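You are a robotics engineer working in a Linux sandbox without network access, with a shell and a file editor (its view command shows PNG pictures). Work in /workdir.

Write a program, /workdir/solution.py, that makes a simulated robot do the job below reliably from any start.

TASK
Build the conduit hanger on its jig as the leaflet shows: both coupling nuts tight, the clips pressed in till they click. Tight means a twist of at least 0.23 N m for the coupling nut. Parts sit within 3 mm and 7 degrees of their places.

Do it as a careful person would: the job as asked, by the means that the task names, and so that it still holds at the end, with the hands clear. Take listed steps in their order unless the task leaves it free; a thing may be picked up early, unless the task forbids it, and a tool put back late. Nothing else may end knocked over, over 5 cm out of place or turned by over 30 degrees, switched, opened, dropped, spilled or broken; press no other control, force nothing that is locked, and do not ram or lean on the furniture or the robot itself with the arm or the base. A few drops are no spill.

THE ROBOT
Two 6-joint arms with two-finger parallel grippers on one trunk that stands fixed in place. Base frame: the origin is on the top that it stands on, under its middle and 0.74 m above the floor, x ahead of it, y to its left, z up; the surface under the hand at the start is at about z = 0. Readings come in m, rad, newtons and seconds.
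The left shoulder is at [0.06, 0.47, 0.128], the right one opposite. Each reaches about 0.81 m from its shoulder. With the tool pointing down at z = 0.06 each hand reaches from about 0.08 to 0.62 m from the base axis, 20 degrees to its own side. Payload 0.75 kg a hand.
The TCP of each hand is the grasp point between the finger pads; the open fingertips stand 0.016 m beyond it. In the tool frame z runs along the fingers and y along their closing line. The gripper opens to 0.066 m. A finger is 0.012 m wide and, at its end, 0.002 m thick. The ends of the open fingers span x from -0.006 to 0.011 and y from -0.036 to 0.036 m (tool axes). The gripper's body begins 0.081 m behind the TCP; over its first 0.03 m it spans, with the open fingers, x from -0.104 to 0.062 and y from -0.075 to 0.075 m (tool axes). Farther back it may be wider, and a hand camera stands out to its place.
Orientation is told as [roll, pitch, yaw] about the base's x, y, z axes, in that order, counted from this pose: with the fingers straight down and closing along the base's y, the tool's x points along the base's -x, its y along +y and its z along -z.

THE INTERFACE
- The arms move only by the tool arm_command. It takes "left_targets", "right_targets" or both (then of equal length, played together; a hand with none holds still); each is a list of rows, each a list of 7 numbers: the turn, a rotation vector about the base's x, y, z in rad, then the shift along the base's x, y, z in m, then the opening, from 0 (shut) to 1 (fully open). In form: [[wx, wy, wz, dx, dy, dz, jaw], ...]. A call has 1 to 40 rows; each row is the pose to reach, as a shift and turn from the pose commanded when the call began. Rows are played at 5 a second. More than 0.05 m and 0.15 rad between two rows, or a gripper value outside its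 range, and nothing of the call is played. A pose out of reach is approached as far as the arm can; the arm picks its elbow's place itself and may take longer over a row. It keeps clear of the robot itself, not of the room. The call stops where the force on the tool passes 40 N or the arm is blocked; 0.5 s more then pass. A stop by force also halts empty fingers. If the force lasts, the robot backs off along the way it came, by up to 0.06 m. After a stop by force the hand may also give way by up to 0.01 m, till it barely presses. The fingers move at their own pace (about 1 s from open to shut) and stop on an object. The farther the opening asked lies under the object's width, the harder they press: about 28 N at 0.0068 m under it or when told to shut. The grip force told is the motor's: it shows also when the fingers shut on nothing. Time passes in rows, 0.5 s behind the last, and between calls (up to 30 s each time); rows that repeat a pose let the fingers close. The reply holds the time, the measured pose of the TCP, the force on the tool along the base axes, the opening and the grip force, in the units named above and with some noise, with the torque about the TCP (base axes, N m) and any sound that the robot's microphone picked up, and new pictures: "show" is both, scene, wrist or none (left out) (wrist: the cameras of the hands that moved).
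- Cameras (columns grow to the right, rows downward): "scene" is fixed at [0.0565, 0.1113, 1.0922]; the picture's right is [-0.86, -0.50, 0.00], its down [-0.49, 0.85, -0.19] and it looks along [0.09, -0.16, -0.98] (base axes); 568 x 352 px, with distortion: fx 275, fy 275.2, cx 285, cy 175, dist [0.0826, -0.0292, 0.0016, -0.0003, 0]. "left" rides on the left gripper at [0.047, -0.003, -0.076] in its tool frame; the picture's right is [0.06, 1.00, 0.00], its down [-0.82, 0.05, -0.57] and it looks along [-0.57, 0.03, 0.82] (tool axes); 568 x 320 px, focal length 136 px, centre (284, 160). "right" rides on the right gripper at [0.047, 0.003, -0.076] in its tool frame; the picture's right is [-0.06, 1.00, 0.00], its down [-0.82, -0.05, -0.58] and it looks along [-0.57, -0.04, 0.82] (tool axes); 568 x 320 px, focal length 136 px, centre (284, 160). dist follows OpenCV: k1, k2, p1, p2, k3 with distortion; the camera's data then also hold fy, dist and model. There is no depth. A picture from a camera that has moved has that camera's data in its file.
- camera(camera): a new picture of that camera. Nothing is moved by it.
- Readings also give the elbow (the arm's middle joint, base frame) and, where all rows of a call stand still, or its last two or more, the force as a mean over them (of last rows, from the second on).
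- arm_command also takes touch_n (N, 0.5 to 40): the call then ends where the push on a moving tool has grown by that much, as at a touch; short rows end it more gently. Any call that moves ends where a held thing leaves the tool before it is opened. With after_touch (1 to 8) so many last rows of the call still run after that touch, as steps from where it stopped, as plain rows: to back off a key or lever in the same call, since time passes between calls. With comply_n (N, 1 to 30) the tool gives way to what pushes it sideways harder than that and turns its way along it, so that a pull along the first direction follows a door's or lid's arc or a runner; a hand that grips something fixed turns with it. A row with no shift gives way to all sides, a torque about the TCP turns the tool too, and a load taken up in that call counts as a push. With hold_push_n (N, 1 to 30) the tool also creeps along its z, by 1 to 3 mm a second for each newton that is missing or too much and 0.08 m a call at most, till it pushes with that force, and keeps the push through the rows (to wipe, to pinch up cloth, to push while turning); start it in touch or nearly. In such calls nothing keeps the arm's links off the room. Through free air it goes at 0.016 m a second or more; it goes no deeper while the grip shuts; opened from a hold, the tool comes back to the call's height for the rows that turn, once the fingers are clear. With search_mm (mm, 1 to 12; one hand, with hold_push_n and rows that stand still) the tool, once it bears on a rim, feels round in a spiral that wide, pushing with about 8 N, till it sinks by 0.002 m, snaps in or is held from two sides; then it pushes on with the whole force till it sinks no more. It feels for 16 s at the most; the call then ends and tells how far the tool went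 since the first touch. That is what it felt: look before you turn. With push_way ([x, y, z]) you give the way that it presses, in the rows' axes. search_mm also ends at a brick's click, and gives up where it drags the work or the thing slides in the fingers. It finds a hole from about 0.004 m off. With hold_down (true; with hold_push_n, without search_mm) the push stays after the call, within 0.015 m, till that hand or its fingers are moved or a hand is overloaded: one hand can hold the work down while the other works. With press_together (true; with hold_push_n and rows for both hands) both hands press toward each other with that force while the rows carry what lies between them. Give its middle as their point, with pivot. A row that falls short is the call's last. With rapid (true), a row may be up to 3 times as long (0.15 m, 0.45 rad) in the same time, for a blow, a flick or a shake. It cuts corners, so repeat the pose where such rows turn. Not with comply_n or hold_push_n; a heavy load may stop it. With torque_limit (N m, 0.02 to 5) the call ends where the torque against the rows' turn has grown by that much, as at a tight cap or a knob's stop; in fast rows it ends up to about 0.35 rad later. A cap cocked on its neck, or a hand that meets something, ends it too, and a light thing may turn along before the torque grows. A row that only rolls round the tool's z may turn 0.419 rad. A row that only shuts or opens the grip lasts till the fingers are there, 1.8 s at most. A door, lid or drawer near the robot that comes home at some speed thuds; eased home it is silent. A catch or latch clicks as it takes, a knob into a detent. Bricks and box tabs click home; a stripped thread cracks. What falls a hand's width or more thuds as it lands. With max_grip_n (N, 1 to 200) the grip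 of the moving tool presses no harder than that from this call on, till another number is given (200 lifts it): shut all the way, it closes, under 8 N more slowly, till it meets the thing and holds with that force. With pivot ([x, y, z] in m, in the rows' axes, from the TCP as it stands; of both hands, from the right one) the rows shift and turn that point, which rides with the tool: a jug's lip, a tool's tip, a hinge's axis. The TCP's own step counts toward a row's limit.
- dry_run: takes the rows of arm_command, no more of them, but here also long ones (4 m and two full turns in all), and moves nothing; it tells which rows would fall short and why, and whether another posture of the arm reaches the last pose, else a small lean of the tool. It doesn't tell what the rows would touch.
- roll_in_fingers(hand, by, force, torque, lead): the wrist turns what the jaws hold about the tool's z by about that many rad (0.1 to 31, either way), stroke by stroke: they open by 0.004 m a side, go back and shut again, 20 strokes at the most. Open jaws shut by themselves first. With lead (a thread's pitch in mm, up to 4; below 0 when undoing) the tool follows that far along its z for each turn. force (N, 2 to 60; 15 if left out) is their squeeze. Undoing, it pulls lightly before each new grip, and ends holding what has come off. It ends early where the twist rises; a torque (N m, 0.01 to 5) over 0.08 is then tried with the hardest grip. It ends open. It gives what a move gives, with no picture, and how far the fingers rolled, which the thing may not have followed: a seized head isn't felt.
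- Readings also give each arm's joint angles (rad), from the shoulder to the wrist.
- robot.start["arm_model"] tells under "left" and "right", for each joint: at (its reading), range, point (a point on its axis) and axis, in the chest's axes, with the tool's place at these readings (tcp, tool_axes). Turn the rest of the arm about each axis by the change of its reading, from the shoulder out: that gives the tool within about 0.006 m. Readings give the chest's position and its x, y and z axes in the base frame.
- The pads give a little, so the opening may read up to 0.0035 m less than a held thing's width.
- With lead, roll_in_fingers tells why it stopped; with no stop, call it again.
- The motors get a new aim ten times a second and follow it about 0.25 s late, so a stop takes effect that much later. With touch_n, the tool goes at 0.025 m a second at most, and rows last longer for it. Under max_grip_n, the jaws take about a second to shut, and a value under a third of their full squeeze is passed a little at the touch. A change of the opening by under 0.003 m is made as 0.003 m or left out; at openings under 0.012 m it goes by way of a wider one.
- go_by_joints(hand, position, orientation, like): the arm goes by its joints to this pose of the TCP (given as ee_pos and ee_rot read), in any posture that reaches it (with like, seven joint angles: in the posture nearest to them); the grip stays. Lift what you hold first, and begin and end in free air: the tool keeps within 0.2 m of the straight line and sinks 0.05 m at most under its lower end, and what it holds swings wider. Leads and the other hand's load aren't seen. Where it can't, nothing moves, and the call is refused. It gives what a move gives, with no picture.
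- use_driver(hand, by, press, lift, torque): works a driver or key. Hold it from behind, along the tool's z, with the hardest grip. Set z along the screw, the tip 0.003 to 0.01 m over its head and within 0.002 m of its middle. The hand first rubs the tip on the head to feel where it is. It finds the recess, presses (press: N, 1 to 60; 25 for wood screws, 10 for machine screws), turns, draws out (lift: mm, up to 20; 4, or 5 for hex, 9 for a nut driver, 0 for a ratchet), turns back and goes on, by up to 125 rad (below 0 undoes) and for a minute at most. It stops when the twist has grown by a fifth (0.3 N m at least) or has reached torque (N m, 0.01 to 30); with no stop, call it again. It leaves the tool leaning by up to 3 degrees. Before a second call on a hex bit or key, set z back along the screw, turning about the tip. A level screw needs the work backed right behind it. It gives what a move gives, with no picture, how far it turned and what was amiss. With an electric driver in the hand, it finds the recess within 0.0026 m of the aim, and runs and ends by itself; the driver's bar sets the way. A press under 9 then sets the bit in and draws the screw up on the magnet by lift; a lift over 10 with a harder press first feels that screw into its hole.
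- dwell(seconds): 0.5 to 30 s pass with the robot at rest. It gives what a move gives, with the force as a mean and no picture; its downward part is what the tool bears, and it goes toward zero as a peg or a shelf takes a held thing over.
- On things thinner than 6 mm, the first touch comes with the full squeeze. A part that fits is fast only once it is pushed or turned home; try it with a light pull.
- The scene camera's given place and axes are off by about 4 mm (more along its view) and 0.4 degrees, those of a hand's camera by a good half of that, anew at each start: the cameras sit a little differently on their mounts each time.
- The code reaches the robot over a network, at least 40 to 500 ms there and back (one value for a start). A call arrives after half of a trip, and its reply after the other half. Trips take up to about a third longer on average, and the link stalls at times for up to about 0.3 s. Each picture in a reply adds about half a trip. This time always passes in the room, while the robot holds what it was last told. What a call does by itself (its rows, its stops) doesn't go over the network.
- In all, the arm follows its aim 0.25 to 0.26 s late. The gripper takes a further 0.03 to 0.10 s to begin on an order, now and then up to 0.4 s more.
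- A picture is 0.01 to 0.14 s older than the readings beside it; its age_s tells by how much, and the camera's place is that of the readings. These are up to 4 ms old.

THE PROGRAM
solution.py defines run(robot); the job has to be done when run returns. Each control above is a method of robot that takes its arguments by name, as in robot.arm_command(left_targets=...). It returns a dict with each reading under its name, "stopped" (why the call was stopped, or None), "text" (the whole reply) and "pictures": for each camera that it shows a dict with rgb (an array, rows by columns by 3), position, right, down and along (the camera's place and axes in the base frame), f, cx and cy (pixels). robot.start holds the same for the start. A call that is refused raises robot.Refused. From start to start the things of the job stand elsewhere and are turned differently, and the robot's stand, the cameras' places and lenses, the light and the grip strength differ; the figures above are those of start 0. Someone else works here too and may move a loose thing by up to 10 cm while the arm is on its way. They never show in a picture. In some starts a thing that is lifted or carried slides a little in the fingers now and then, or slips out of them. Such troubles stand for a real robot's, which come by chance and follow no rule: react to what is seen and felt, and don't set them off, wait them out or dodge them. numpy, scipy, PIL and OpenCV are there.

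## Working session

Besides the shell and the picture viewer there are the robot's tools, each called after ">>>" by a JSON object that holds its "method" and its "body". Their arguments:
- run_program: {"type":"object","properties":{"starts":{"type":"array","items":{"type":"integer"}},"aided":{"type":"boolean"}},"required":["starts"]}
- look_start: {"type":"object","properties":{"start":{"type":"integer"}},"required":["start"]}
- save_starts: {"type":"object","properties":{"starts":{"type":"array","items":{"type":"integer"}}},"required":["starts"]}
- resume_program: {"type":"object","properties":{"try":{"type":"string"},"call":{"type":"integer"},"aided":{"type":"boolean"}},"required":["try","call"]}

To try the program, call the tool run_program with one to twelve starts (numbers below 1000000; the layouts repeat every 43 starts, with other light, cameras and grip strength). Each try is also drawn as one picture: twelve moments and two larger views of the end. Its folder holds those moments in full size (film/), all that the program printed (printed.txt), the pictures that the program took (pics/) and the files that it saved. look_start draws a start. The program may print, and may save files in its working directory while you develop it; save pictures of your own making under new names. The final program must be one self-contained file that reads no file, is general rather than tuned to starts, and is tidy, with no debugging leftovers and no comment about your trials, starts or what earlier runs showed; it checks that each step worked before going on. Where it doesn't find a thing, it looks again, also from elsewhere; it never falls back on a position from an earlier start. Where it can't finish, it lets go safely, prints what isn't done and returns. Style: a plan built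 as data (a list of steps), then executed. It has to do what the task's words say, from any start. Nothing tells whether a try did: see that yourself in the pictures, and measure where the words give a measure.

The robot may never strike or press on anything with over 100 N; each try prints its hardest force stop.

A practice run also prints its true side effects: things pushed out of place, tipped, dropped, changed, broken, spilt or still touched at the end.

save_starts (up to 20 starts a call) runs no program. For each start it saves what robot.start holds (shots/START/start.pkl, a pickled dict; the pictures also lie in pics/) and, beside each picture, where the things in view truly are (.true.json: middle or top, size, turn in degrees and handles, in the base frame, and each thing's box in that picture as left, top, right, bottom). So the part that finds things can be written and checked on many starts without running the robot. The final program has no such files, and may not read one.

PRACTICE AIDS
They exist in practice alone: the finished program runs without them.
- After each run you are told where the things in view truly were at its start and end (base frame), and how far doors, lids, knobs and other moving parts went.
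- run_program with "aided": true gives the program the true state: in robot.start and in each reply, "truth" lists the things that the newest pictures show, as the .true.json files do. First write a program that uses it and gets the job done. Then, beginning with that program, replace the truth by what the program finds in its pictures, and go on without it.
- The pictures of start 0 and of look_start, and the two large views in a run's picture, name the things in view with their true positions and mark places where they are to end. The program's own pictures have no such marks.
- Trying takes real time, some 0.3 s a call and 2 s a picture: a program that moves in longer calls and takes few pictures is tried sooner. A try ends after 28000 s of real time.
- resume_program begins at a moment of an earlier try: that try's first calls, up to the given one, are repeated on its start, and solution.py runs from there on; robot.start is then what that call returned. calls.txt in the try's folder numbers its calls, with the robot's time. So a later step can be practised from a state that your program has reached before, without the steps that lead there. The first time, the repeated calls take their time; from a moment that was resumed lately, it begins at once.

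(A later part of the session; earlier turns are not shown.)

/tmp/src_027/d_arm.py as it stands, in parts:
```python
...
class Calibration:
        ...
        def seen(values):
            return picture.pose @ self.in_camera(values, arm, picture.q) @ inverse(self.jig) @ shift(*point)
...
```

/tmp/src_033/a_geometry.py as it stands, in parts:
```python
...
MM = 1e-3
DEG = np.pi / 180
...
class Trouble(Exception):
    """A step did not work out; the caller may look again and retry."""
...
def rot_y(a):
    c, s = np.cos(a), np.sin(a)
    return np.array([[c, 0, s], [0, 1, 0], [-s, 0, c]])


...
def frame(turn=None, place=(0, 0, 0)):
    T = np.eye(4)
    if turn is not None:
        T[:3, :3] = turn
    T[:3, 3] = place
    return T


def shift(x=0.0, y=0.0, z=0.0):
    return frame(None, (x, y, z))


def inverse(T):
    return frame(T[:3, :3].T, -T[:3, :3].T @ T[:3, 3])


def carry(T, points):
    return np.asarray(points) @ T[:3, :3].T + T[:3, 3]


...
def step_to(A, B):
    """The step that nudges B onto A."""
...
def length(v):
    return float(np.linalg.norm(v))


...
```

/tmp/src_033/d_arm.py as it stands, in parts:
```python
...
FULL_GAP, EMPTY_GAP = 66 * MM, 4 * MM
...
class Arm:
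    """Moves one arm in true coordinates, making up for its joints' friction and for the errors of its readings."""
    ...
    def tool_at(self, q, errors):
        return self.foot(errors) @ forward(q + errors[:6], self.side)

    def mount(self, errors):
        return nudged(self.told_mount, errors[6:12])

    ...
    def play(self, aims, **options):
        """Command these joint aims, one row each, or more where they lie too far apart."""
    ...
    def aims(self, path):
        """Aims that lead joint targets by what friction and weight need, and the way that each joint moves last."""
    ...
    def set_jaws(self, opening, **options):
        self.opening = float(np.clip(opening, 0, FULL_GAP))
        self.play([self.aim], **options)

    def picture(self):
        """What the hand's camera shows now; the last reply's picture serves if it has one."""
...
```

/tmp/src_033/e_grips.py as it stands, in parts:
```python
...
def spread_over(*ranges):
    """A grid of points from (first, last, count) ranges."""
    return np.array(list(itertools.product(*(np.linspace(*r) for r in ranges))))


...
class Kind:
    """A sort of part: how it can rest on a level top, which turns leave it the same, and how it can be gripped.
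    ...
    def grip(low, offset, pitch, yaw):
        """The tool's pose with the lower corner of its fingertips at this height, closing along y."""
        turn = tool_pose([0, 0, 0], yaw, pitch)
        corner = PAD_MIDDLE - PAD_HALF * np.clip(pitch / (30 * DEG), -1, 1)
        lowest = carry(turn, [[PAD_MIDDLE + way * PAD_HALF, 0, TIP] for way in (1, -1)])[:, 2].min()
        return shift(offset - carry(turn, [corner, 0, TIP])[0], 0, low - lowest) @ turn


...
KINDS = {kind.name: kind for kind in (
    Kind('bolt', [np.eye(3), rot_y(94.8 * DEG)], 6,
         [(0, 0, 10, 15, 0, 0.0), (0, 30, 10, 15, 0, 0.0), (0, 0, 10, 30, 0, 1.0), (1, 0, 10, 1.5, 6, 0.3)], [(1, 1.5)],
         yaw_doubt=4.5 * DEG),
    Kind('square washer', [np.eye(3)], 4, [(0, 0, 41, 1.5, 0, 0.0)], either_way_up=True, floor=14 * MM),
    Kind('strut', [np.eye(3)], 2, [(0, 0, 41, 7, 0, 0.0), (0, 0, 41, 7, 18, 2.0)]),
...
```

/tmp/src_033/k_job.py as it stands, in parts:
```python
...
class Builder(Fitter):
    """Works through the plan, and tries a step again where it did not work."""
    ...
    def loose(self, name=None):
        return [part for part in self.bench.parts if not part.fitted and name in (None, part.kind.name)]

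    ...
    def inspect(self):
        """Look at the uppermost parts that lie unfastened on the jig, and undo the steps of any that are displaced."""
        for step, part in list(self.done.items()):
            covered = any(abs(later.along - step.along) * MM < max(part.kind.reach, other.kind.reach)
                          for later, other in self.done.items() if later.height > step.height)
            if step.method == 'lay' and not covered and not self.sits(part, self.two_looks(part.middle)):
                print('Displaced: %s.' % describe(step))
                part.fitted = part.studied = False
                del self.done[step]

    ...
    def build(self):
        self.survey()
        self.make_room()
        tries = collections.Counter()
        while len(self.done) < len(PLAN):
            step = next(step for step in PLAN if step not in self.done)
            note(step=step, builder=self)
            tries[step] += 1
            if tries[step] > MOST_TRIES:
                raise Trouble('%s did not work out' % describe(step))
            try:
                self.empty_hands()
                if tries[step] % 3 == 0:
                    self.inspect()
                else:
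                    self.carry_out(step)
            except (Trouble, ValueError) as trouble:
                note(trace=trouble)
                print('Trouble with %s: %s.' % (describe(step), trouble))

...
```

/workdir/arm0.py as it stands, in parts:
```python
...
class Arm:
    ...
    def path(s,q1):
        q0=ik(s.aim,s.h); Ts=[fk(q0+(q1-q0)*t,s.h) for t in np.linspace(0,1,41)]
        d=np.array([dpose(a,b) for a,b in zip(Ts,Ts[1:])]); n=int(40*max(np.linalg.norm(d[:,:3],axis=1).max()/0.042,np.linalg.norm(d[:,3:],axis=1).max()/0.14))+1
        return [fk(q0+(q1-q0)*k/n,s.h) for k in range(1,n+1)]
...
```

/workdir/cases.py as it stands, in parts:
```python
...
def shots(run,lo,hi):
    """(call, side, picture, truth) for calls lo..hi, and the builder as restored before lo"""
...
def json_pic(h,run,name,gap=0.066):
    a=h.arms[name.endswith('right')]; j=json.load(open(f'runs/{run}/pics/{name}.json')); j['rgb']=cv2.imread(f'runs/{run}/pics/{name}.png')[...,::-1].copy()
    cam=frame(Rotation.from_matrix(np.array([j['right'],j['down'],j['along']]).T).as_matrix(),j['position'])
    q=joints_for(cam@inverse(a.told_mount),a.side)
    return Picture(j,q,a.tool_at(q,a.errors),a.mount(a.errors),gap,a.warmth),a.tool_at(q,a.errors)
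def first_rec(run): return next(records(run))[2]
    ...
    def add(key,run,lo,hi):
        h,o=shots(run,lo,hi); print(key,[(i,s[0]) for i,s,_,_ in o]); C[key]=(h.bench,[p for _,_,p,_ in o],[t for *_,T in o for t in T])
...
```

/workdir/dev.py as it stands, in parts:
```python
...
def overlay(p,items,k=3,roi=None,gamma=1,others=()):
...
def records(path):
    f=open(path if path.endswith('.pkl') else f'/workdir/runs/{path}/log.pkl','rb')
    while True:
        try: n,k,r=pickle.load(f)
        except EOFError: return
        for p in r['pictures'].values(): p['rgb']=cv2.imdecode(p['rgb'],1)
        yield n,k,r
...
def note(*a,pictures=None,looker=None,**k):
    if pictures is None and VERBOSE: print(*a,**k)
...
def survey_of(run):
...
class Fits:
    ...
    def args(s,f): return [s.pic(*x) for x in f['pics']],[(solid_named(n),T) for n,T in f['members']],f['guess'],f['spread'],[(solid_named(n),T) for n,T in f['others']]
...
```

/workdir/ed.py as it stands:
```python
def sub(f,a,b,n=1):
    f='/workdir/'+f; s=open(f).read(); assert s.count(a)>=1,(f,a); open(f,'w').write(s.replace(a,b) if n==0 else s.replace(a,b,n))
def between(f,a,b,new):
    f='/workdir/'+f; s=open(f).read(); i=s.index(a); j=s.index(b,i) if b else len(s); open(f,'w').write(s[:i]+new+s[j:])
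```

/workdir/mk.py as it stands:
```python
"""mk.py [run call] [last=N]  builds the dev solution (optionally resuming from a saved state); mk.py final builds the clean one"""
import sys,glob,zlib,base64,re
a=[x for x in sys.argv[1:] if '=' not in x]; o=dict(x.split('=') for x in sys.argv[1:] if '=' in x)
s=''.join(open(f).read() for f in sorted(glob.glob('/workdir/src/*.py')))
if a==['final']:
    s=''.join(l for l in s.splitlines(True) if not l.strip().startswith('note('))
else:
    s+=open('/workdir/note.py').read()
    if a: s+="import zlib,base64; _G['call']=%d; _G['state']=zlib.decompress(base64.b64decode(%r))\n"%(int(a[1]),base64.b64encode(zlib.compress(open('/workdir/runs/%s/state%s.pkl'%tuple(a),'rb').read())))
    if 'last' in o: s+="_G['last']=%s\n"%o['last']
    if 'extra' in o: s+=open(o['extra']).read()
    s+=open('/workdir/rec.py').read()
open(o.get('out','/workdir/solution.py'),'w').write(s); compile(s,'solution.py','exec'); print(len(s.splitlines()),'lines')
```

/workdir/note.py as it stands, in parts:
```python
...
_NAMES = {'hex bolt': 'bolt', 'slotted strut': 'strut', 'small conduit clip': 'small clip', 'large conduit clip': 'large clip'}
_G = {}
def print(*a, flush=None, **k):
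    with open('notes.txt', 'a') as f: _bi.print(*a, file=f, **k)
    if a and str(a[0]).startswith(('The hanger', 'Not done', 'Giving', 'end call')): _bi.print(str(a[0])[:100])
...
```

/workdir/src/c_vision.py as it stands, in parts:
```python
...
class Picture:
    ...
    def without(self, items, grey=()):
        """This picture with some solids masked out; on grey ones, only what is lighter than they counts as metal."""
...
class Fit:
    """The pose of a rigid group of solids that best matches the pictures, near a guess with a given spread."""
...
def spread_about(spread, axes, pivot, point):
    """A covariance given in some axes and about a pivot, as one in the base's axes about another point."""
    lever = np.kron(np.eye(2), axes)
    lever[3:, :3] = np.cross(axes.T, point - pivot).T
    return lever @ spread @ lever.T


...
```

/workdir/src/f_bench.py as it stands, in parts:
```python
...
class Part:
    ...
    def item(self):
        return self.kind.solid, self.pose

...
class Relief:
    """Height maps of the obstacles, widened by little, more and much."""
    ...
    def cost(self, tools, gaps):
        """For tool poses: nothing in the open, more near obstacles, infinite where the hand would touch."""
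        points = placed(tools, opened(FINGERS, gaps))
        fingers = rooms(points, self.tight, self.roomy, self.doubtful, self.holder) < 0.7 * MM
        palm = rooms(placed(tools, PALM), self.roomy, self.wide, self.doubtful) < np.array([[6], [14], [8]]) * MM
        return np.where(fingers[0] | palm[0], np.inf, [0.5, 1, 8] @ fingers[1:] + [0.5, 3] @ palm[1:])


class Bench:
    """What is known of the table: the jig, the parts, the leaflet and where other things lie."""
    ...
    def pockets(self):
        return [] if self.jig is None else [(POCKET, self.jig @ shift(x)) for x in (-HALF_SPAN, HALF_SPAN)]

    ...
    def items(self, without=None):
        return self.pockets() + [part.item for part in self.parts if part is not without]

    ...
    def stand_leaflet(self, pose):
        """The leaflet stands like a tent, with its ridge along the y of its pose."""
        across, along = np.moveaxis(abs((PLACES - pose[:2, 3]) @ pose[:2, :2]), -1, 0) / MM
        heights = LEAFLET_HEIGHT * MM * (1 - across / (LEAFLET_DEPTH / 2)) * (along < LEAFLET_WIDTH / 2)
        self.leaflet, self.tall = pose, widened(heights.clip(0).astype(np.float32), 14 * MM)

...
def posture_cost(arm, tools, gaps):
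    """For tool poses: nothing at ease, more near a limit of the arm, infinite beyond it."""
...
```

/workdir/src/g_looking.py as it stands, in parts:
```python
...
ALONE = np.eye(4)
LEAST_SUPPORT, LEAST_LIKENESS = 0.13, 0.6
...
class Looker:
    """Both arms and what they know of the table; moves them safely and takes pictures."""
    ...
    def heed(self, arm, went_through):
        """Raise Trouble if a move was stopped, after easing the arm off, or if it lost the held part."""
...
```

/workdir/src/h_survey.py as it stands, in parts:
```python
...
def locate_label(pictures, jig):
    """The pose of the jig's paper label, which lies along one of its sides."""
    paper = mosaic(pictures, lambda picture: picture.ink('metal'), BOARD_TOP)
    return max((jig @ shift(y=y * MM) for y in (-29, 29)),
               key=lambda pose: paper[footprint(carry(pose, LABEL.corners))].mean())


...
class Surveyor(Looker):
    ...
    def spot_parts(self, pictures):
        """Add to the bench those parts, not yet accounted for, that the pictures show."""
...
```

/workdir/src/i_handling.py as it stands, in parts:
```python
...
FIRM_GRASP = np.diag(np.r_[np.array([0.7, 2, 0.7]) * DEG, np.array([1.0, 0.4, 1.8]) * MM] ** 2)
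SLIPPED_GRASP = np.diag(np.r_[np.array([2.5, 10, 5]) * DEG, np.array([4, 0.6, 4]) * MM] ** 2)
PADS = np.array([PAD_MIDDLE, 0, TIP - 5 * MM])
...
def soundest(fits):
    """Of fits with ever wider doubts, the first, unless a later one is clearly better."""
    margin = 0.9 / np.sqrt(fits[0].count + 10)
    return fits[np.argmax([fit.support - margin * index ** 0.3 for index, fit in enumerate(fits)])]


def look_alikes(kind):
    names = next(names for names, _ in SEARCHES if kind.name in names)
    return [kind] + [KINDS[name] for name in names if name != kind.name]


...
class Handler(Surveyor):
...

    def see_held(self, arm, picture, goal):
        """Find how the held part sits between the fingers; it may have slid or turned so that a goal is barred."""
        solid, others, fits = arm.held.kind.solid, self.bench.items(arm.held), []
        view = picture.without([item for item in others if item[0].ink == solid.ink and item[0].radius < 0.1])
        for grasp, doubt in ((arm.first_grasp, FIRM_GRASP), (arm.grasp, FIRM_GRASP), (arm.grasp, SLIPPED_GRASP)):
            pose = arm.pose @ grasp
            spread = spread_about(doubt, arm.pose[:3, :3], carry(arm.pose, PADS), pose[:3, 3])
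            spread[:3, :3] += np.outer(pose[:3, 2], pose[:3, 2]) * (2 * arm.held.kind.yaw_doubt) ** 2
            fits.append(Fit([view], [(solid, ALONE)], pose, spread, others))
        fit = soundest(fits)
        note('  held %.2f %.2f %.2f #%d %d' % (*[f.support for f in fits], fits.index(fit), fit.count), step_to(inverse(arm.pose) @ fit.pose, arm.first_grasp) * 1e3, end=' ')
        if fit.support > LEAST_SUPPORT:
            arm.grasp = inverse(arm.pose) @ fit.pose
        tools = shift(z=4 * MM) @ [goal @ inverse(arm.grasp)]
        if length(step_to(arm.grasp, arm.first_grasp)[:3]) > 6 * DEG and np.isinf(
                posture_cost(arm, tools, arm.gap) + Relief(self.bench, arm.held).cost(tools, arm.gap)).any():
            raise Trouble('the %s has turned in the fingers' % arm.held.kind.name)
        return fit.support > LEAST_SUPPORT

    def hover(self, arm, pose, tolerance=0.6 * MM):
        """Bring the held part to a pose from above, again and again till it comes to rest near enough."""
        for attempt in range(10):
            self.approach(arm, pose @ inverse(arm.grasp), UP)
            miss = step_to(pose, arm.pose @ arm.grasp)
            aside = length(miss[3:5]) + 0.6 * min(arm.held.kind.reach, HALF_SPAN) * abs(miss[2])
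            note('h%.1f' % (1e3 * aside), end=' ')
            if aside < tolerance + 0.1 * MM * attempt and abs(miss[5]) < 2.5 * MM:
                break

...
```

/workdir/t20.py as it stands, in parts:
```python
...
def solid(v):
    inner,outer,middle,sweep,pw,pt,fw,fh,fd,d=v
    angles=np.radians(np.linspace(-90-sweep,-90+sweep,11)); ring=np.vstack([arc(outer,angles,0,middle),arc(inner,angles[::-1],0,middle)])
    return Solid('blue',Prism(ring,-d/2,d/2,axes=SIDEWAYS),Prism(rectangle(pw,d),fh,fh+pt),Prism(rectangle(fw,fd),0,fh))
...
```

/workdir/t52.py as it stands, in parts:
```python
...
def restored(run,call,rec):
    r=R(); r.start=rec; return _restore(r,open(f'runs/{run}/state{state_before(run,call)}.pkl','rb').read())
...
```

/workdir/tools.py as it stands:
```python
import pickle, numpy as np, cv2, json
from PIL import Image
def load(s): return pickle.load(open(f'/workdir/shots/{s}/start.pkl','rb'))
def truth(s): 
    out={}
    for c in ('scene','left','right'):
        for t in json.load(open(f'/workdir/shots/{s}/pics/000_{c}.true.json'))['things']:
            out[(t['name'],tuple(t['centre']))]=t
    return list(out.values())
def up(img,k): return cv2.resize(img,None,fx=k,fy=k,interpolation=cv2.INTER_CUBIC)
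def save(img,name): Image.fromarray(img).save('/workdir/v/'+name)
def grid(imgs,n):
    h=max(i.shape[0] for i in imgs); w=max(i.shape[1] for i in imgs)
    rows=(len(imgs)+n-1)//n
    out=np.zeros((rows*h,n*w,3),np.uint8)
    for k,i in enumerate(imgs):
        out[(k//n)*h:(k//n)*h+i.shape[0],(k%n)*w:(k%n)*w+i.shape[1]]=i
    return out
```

```bash
cd /workdir; cat > t94.py <<'E'
from cases import *
import time
def held_fit(view,solid,tool,grasp,doubt,others,yd):
    pose=tool@grasp; spread=spread_about(doubt,tool[:3,:3],carry(tool,PADS),pose[:3,3]); spread[:3,:3]+=np.outer(pose[:3,2],pose[:3,2])*(2*yd)**2
    return Fit([view],[(solid,ALONE)],pose,spread,others)
def wide(view,kind,tool,grasp,others):
    down=-tool[2,:3]
    st=[(t,s) for t in (-50,-25,0,25,50) for s in (0,10,20,30)]
    fits=[held_fit(view,kind.solid,tool,shift(*PADS)@frame(rot_y(t*DEG))@shift(*(down*s*MM-PADS))@grasp,SLIPPED_GRASP,others,kind.yaw_doubt) for t,s in st]
    k=int(np.argmax([f.support*min(1,f.count/30) for f in fits])); return fits[k],st[k]
if sys.argv[1]=='a':
    h=restored('034_start123',60,first_rec('034_start123')); kind=KINDS['bolt']; ims=[]
    L=[json_pic(h,'033_start123',n,0.0083) for n in ('091_left','092_left')]
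    hh,o=shots('034_start123',66,67); L+=[(p,p.pose@inverse(hh.arms[0].mount(hh.arms[0].errors))) for _,_,p,_ in o]
    for p,tool in L:
        grasp=inverse(Kind.grip(15*MM,0,0,0))@kind.rests[0]; t=time.time()
        f0=[held_fit(p,kind.solid,tool,grasp,d,h.bench.pockets(),kind.yaw_doubt) for d in (FIRM_GRASP,SLIPPED_GRASP)]
        f,st=wide(p,kind,tool,grasp,h.bench.pockets()); print(['%.2f %d'%(x.support,x.count) for x in f0+[f]],st,step_to(inverse(tool)@f.pose,grasp)*1e3,'%.1fs'%(time.time()-t))
        ims.append(overlay(p,[(kind.solid,f.pose)],3,(220,50,350,180)))
    save(np.hstack(ims),'a.png')
else:
  for run in sys.argv[1:]:
    F=Fits(run); seen=set()
    for f in F.sel('see_held'):
        if f['call'] in seen: continue
        seen.add(f['call']); ps,m,g,sp,o=F.args(f); kind=KINDS[f['members'][0][0]]; tool=F.p[f['pics'][0][0]]['tool']; grasp=inverse(tool)@g
        if kind.long and len(seen)%3: continue
        view=ps[0].without([i for i in o if i[0].ink==kind.solid.ink and i[0].radius<.1])
        f0=soundest([held_fit(view,kind.solid,tool,grasp,d,o,kind.yaw_doubt) for d in (FIRM_GRASP,FIRM_GRASP,SLIPPED_GRASP)])
        if f0.support>0.45: continue
        w,st=wide(view,kind,tool,grasp,o); print(run,f['call'],kind.name,'%.2f %d | %.2f %d'%(f0.support,f0.count,w.support,w.count),st,np.round(step_to(w.pose,f0.pose)*1e3),'<<<'*(w.support-f0.support>0.1))
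E
python t94.py a; (python t94.py 022_start0 022_start3 022_start5 022_start8 023_start44 > /tmp/o1 2>&1 &  python t94.py 023_start5{0,2,3,4,5} > /tmp/o2 2>&1; wait); cat /tmp/o1 /tmp/o2 | wc -l; cat /tmp/o1 /tmp/o2 | grep '<<<'; cat /tmp/o1 /tmp/o2 | grep bolt | head -12
```

```text
['0.30 40', '0.29 45', '0.61 100'] (50, 30) [93 893 213 33 0.2 8.0] 0.6s
['0.19 42', '0.44 28', '0.54 100'] (50, 30) [89 1012 199 37 0.5 5.5] 0.6s
['0.23 40', '0.21 42', '0.57 101'] (50, 20) [90 891 283 33 1.3 6.2] 0.6s
['0.14 43', '0.33 32', '0.46 95'] (50, 30) [65 884 201 35 1.0 11] 0.6s
10
    w,st=wide(view,kind,tool,grasp,o); print(run,f['call'],kind.name,'%.2f %d | %.2f %d'%(f0.support,f0.count,w.support,w.count),st,np.round(step_to(w.pose,f0.pose)*1e3),'<<<'*(w.support-f0.support>0.1))
    w,st=wide(view,kind,tool,grasp,o); print(run,f['call'],kind.name,'%.2f %d | %.2f %d'%(f0.support,f0.count,w.support,w.count),st,np.round(step_to(w.pose,f0.pose)*1e3),'<<<'*(w.support-f0.support>0.1))
```

View /workdir/v/a.png

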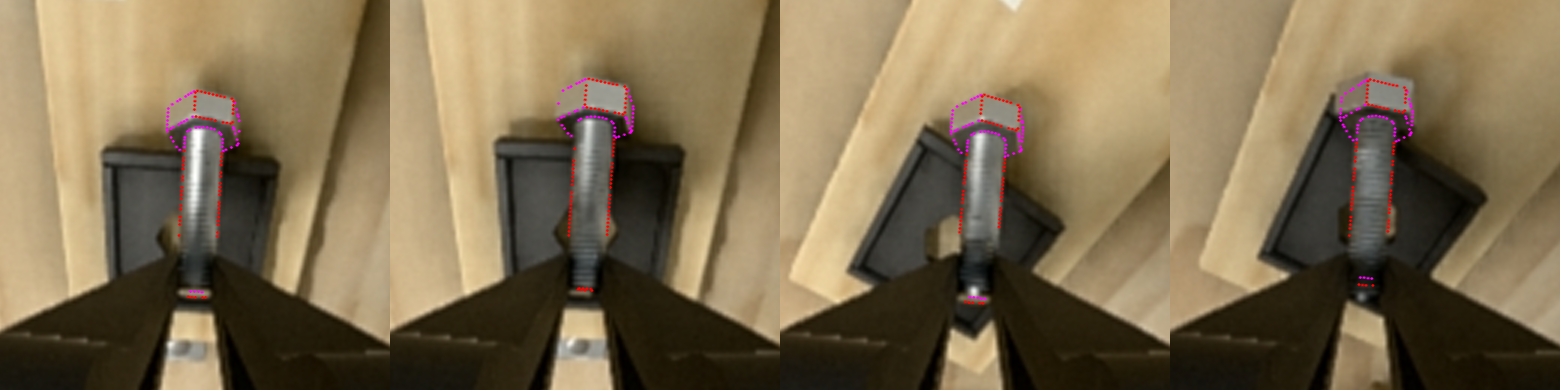

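```bash
cd /workdir; tail -3 /tmp/o1 | cut -c1-200; sed -i "s/'<<<'\*(w.support-f0.support>0.1)/'<<<'*int(w.support-f0.support>0.1)/" t94.py; (timeout 150 python t94.py 022_start0 022_start3 022_start5 022_start8 023_start44 > /tmp/o1 2>&1 &  timeout 150 python t94.py 023_start5{0,2,3,4,5} > /tmp/o2 2>&1; wait); cat /tmp/o1 /tmp/o2 | wc -l; cat /tmp/o1 /tmp/o2 | grep '<<<'; echo; cat /tmp/o1 /tmp/o2 | grep 'bolt\|nut' | head -22
```

```text
    w,st=wide(view,kind,tool,grasp,o); print(run,f['call'],kind.name,'%.2f %d | %.2f %d'%(f0.support,f0.count,w.support,w.count),st,np.round(step_to(w.pose,f0.pose)*1e3),'<<<'*(w.support-f0.support>0.
                                                                                                                                                                          ~~~~~^^~~~~~~~~~~~~~~~~~~~~~~~
TypeError: can't multiply sequence by non-int of type 'numpy.bool'
40
022_start8 49 bolt 0.34 25 | 0.68 18 (0, 20) [-112 -59 3.0 1.0 -2.0 -21] <<<
022_start8 50 bolt 0.23 25 | 0.71 20 (0, 20) [-120 -48 53 1.0 -3.0 -21] <<<
023_start44 49 bolt 0.43 37 | 0.76 27 (-25, 30) [-32 249 29 -12 -2.0 -29] <<<
023_start53 62 bolt 0.32 50 | 0.51 28 (-50, 20) [424 802 -38 -24 13 -8.0] <<<
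023_start53 78 bolt 0.33 52 | 0.52 31 (-50, 20) [436 799 26 -24 13 -7.0] <<<
023_start53 84 bolt 0.34 50 | 0.46 31 (-50, 20) [402 801 -21 -24 12 -8.0] <<<
023_start53 90 bolt 0.36 49 | 0.52 31 (-50, 20) [402 809 -61 -24 13 -8.0] <<<
023_start53 121 bolt 0.41 28 | 0.69 24 (0, 20) [-100 -21 -32 0.0 -3.0 -21] <<<
023_start54 621 small clip 0.13 148 | 0.39 96 (25, 0) [340 -5.0 5.0 -0.0 4.0 2.0] <<<

022_start8 49 bolt 0.34 25 | 0.68 18 (0, 20) [-112 -59 3.0 1.0 -2.0 -21] <<<
022_start8 50 bolt 0.23 25 | 0.71 20 (0, 20) [-120 -48 53 1.0 -3.0 -21] <<<
023_start44 49 bolt 0.43 37 | 0.76 27 (-25, 30) [-32 249 29 -12 -2.0 -29] <<<
023_start44 82 bolt 0.39 20 | 0.49 24 (0, 0) [0.0 -23 -77 0.0 0.0 1.0] 
023_start44 386 coupling nut 0.45 58 | 0.46 57 (0, 0) [-4.0 -3.0 -11 0.0 0.0 1.0] 
023_start44 387 coupling nut 0.43 56 | 0.44 56 (0, 0) [-5.0 3.0 -18 0.0 0.0 1.0] 
023_start52 217 coupling nut 0.44 89 | 0.50 88 (-25, 0) [-149 15 -27 0.0 -1.0 3.0] 
023_start53 50 bolt 0.38 50 | 0.37 46 (0, 0) [-7.0 -18 -11 -0.0 0.0 -2.0] 
023_start53 51 bolt 0.36 49 | 0.41 32 (-50, 20) [372 810 -93 -24 12 -7.0] 
023_start53 57 bolt 0.36 49 | 0.40 30 (-50, 20) [387 809 -117 -24 13 -8.0] 
023_start53 62 bolt 0.32 50 | 0.51 28 (-50, 20) [424 802 -38 -24 13 -8.0] <<<
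023_start53 70 bolt 0.38 49 | 0.45 36 (25, 10) [-42 -117 -53 -1.0 1.0 -8.0] 
023_start53 78 bolt 0.33 52 | 0.52 31 (-50, 20) [436 799 26 -24 13 -7.0] <<<
023_start53 84 bolt 0.34 50 | 0.46 31 (-50, 20) [402 801 -21 -24 12 -8.0] <<<
023_start53 90 bolt 0.36 49 | 0.52 31 (-50, 20) [402 809 -61 -24 13 -8.0] <<<
023_start53 121 bolt 0.41 28 | 0.69 24 (0, 20) [-100 -21 -32 0.0 -3.0 -21] <<<
```

```bash
cd /workdir; python - <<'E'
from ed import *
between('src/i_handling.py','    def see_held(self','    def hover(','''    def see_held(self, arm, picture, goal):
        """Find how the held part sits between the fingers; it may have slid or turned so that a goal is barred."""
        def fitted(grasp, doubt):
            pose = arm.pose @ grasp
            spread = spread_about(doubt, arm.pose[:3, :3], carry(arm.pose, PADS), pose[:3, 3])
            spread[:3, :3] += np.outer(pose[:3, 2], pose[:3, 2]) * (2 * kind.yaw_doubt) ** 2
            return Fit([view], [(kind.solid, ALONE)], pose, spread, others)
        kind, others = arm.held.kind, self.bench.items(arm.held)
        view = picture.without([item for item in others if item[0].ink == kind.solid.ink and item[0].radius < 0.1])
        fits = [fitted(arm.first_grasp, FIRM_GRASP), fitted(arm.grasp, FIRM_GRASP), fitted(arm.grasp, SLIPPED_GRASP)]
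        fit = soundest(fits)
        note('  held %.2f %.2f %.2f #%d %d' % (*[f.support for f in fits], fits.index(fit), fit.count), step_to(inverse(arm.pose) @ fit.pose, arm.first_grasp) * 1e3, end=' ')
        if fit.support < 0.45:
            slid = max((fitted(grasp, SLIPPED_GRASP) for grasp in slid_grasps(arm)), key=explained)
            note('(%.0f %.0f)' % (explained(fit), explained(slid)), end=' ')
            if explained(slid) > max(0, *map(explained, fits)) + 15:
                arm.grasp = arm.first_grasp = inverse(arm.pose) @ slid.pose
                raise Trouble('the %s has slid in the fingers' % kind.name)
        if fit.support > LEAST_SUPPORT:
            arm.grasp = inverse(arm.pose) @ fit.pose
        tools = shift(z=4 * MM) @ [goal @ inverse(arm.grasp)]
        if length(step_to(arm.grasp, arm.first_grasp)[:3]) > 6 * DEG and np.isinf(
                posture_cost(arm, tools, arm.gap) + Relief(self.bench, arm.held).cost(tools, arm.gap)).any():
            raise Trouble('the %s has turned in the fingers' % kind.name)
        return fit.support > LEAST_SUPPORT

''')
sub('src/i_handling.py','''def look_alikes(kind):''','''def explained(fit):
    """How many edge points of a fit agree with the picture, beyond those that chance would give."""
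    return (fit.support - 0.15) * min(fit.count, 100)


def slid_grasps(arm):
    """How the held part would sit after sliding far down between the pads, and swinging about them."""
    return [frame(rot_y(turn), PADS) @ shift(*-arm.pose[2, :3] * slide - PADS) @ arm.grasp
            for turn, slide in spread_over((-50 * DEG, 50 * DEG, 5), (0, 30 * MM, 4))]


def look_alikes(kind):''')
sub('src/k_job.py','''                          for later, other in self.done.items() if later.height > step.height)
''','''                          for later, other in self.done.items() if later.height > step.height)
            covered |= any((other.ground & part.ground).any() for other in self.loose())
''')
sub('src/k_job.py',"if tries[step] % 3 == 0:","if tries[step] % 3 == 0 and self.loose(step.part):")
E
cat > t95.py <<'E'
from t52 import *
import dev,time
VERBOSE=False
for run in sys.argv[1:]:
    run=os.path.basename(run); ps,jig,leaf=survey_of(run); T={}
    for i,(n,kk,r) in enumerate(records(run)):
        for t in r.get('truth',[]): T[(t['name'],*np.round(t['centre'],3))]=t
        if i>24: break
    h=Builder.__new__(Builder); h.bench=b=Bench(); b.jig=jig; b.stand_leaflet(leaf); b.label=locate_label(ps,jig); t0=time.time(); h.spot_parts(ps); e=[]
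    for p in b.parts:
        c=[length(np.array(t['centre'])-p.middle) for t in T.values() if _NAMES.get(t['name'],t['name'])==p.kind.name]; e.append(min(c or [1]))
    print(run,len(b.parts),np.array(e)*1e3,'%.0fs'%(time.time()-t0),flush=True)
E
(timeout 280 python t95.py runs/030_start10[0-6] > /tmp/o1 2>&1 &  timeout 280 python t95.py runs/032_start11[1-7] > /tmp/o2 2>&1; wait); cat /tmp/o1 /tmp/o2
```

```text
 spot strut 1.16 0.00 [395 50 10]
 spot strut 0.48 0.00 [63 -670 12]
 spot strut 0.39 0.00 [301 -670 11]
 spot saddle washer 1.22 0.00 [176 174 8.3]
 spot saddle washer 1.40 0.00 [480 281 6.7]
 spot square washer 1.29 0.00 [306 368 18]
 spot square washer 1.24 0.00 [332 436 17]
 spot small clip 1.28 0.00 [278 -430 12]
 spot small clip 1.09 0.00 [34 -166 11]
 spot large clip 1.23 0.00 [474 151 11]
 spot large clip 1.00 0.00 [493 -278 13]
 spot coupling nut 1.36 0.00 [116 -81 9.3]
 spot bolt 1.25 0.00 [272 278 24]
 spot coupling nut 1.42 0.00 [349 -54 8.6]
 spot bolt 1.09 0.00 [476 414 24]
 spot bolt 0.55 0.30 [234 -653 24]
 spot bolt 0.75 0.30 [463 -207 7.8]
 spot bolt 0.79 0.00 [501 -323 7.5]
 spot coupling nut 0.53 0.30 [182 -652 8.4]
 spot coupling nut 0.32 0.00 [104 230 15]
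Traceback (most recent call last):
  File "/workdir/t95.py", line 11, in <module>
    c=[length(np.array(t['centre'])-p.middle) for t in T.values() if _NAMES.get(t['name'],t['name'])==p.kind.name]; e.append(min(c or [1]))
                                                                     ^^^^^^
NameError: name '_NAMES' is not defined
 spot strut 1.00 0.00 [388 75 11]
 spot strut 0.45 0.00 [57 -671 10]
 spot strut 0.47 0.00 [303 -670 11]
 spot saddle washer 1.22 0.00 [246 333 7.5]
 spot saddle washer 0.94 0.00 [62 116 8.5]
 spot square washer 1.04 0.00 [404 345 17]
 spot square washer 1.10 0.00 [413 274 17]
 spot small clip 0.82 0.00 [426 -256 13]
 spot small clip 1.11 0.00 [141 -263 11]
 spot large clip 0.82 0.00 [449 -339 13]
 spot large clip 1.08 0.00 [464 82 11]
 spot bolt 1.11 0.00 [133 178 24]
 spot coupling nut 1.54 0.00 [199 -147 8.5]
 spot bolt 0.95 0.00 [345 445 24]
 spot coupling nut 0.52 0.30 [242 -652 8.6]
 spot coupling nut 1.48 0.00 [284 -212 8.7]
 spot bolt 0.64 0.30 [444 -292 6.9]
 spot bolt 0.43 0.30 [172 -650 6.7]
 spot coupling nut 0.36 0.30 [550 -652 9.1]
 spot coupling nut 0.30 0.00 [103 244 8.5]
Traceback (most recent call last):
  File "/workdir/t95.py", line 11, in <module>
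    c=[length(np.array(t['centre'])-p.middle) for t in T.values() if _NAMES.get(t['name'],t['name'])==p.kind.name]; e.append(min(c or [1]))
                                                                     ^^^^^^
NameError: name '_NAMES' is not defined
```

```bash
cd /workdir; sed -i 's/^VERBOSE=False/dev.VERBOSE=False; from t52 import _NAMES/' t95.py; (timeout 200 python t95.py runs/030_start10[0-5] > /tmp/o1 2>&1 &  timeout 200 python t95.py runs/032_start11[1-6] > /tmp/o2 2>&1; wait); cat /tmp/o1 /tmp/o2
cat > chaos2.py <<'E'
# practice only: drops one bolt near its pocket and the strut once, to exercise the recovery
_rng, _move = np.random.default_rng(), Looker.move
def _chaos(self, arm, path, **options):
    part, drops = arm.held, _G.setdefault('drops', [])
    if part and part.kind.name in ('bolt', 'strut') and arm.opening == 0 and arm.gap > EMPTY_GAP and len(path) > 3 and options.get('show') and part.kind.name not in drops:
        at = np.array([carry(inverse(self.bench.jig), arm.tool_at(q, arm.errors)[:3, 3]) for q in path])
        over = np.nonzero((abs(at[:, 0]) < 0.17) & (abs(at[:, 1]) < (0.2 if part.kind.long else 0.03)))[0]
        if len(over) and (part.kind.long or abs(at[-1, 1]) < 0.03):
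            k = max(0, int(_rng.choice(over)) - 1)
            drops.append(part.kind.name); aims = arm.aims(path)[0]; aims = (aims + aims[-1:] * 3)[:k + 3]
            if k > 20: arm.play(aims[:k - 20]); aims = aims[k - 20:]
            def rows(poses, start):
                out = Arm.rows(arm, poses, start)
                for row in out[arm.side + '_targets'][-3:]: row[6] = min(1, (arm.gap + 9 * MM) / FULL_GAP)
                return out
            arm.rows = rows; arm.play(aims); del arm.rows
            arm.set_jaws(0); print('{#%d CHAOS %s at %s jig %s gap %.1f}' % (_G['robot'].n, part.kind.name, arm.pose[:3, 3] * 1e3, carry(inverse(self.bench.jig), arm.pose[:3, 3])[:2] * 1e3, arm.gap * 1e3), end=' ')
            arm.aim, arm.anchored = arm.q.copy(), False; arm.reply['stopped'] = 'forced drop'
            self.heed(arm, False)
    _move(self, arm, path, **options)
Looker.move = _chaos
MOST_TRIES = 8
E
python mk.py extra=chaos2.py last=5
```

```text
030_start100 13 [0.8 1.3 0.9 1.5 0.7 0.9 0.8 1.2 7.4 0.9 0.6 1.0 1.9] 17s
030_start101 13 [1.0 1.1 0.7 0.7 1.0 1.7 0.3 1.2 4.5 1.0 0.8 0.6 1.2] 18s
030_start102 13 [0.2 0.6 1.1 1.2 1.2 1.1 0.9 1.0 1.9 0.9 1.1 1.7 1.8] 19s
030_start103 13 [0.4 0.6 1.2 0.8 1.2 0.9 0.7 1.0 1.0 1.0 0.9 1.3 0.9] 20s
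030_start104 13 [0.6 1.0 0.9 0.4 0.5 0.3 6.1 0.6 1.0 1.5 1.2 0.8 0.2] 21s
030_start105 13 [0.6 0.8 0.6 0.7 0.9 0.7 0.7 1.4 5.5 0.5 1.9 1.4 1.0] 22s
032_start111 13 [0.6 0.6 0.8 0.3 0.9 1.3 1.9 1.8 5.6 0.6 0.4 0.5 1.5] 17s
032_start112 12 [0.7 1.2 0.7 0.8 0.7 0.6 0.6 0.8 0.6 0.7 0.8 0.8] 21s
032_start113 13 [1.0 1.3 1.1 0.5 1.4 1.2 6.1 1.1 1.1 0.9 0.7 0.9 0.6] 18s
032_start114 13 [0.8 0.6 1.4 1.0 1.2 1.5 1.6 0.6 1.1 1.2 0.5 2.0 0.4] 22s
032_start115 13 [1.1 1.6 0.4 0.3 0.7 0.9 0.6 1.3 1.1 0.8 0.7 1.5 0.9] 21s
032_start116 13 [0.4 0.3 0.7 0.7 0.7 0.8 0.9 1.4 4.5 0.9 1.2 0.8 0.7] 22s
2418 lines
```

```bash
cd /workdir; sed -n '1,/== step/p' runs/032_start112/notes.txt | grep spot | cut -c1-60; python - <<'E'
from t52 import *
import dev
run='032_start112'; ps,jig,leaf=survey_of(run)
h=Builder.__new__(Builder); h.bench=b=Bench(); b.jig=jig; b.stand_leaflet(leaf); b.label=locate_label(ps,jig); h.spot_parts(ps); print([p.kind.name for p in b.parts])
E
```

```text
 spot strut 1.00 0.00 [419 -9.5 12]
 spot strut 0.76 0.30 [-75 -261 10]
 spot strut 0.50 0.00 [-76 -6.2 12]
 spot saddle washer 0.97 0.00 [207 173 8.0]
 spot saddle washer 1.02 0.00 [210 279 9.0]
 spot square washer 0.95 0.00 [358 203 17]
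 spot square washer 0.95 0.00 [354 274 17]
 spot small clip 1.20 0.00 [248 -283 11]
 spot small clip 0.85 0.00 [58 -212 11]
 spot large clip 1.23 0.00 [302 -525 11]
 spot large clip 1.26 0.00 [415 -203 12]
 spot bolt 0.81 0.00 [258 350 24]
 spot coupling nut 1.31 0.00 [124 -108 9.3]
 spot coupling nut 1.13 0.00 [210 -41 9.0]
 spot bolt 0.64 0.30 [428 -418 7.1]
 spot coupling nut 0.76 0.00 [501 160 7.8]
 spot bolt 0.33 0.30 [172 653 6.9]
 spot bolt 0.56 0.00 [278 -160 25]
 spot bolt 0.53 0.30 [-55 -391 6.5]
 spot coupling nut 0.39 0.00 [286 100 36]
 spot strut 1.00 0.00 [419 -9.5 12]
 spot strut 0.36 0.00 [97 673 12]
 spot strut 0.26 0.00 [425 -403 11]
 spot saddle washer 0.97 0.00 [207 173 8.0]
 spot saddle washer 1.02 0.00 [210 279 9.0]
 spot square washer 0.94 0.00 [358 202 17]
 spot square washer 0.94 0.00 [354 274 17]
 spot small clip 1.19 0.00 [248 -283 11]
 spot small clip 0.85 0.00 [58 -212 11]
 spot large clip 1.24 0.00 [302 -525 11]
 spot large clip 1.26 0.00 [415 -203 12]
 spot bolt 0.81 0.00 [258 350 24]
 spot coupling nut 1.31 0.00 [124 -108 9.3]
 spot coupling nut 1.13 0.00 [210 -41 9.0]
 spot bolt 0.66 0.30 [428 -418 7.1]
 spot coupling nut 0.78 0.00 [500 161 7.8]
 spot bolt 0.35 0.30 [171 653 7.1]
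 spot coupling nut 0.29 0.00 [105 142 15]
 spot coupling nut 0.44 0.00 [370 92 15]
 spot bolt 0.54 0.00 [205 152 7.0]
['strut', 'saddle washer', 'saddle washer', 'square washer', 'square washer', 'small clip', 'small clip', 'large clip', 'large clip', 'coupling nut', 'coupling nut', 'bolt']
```

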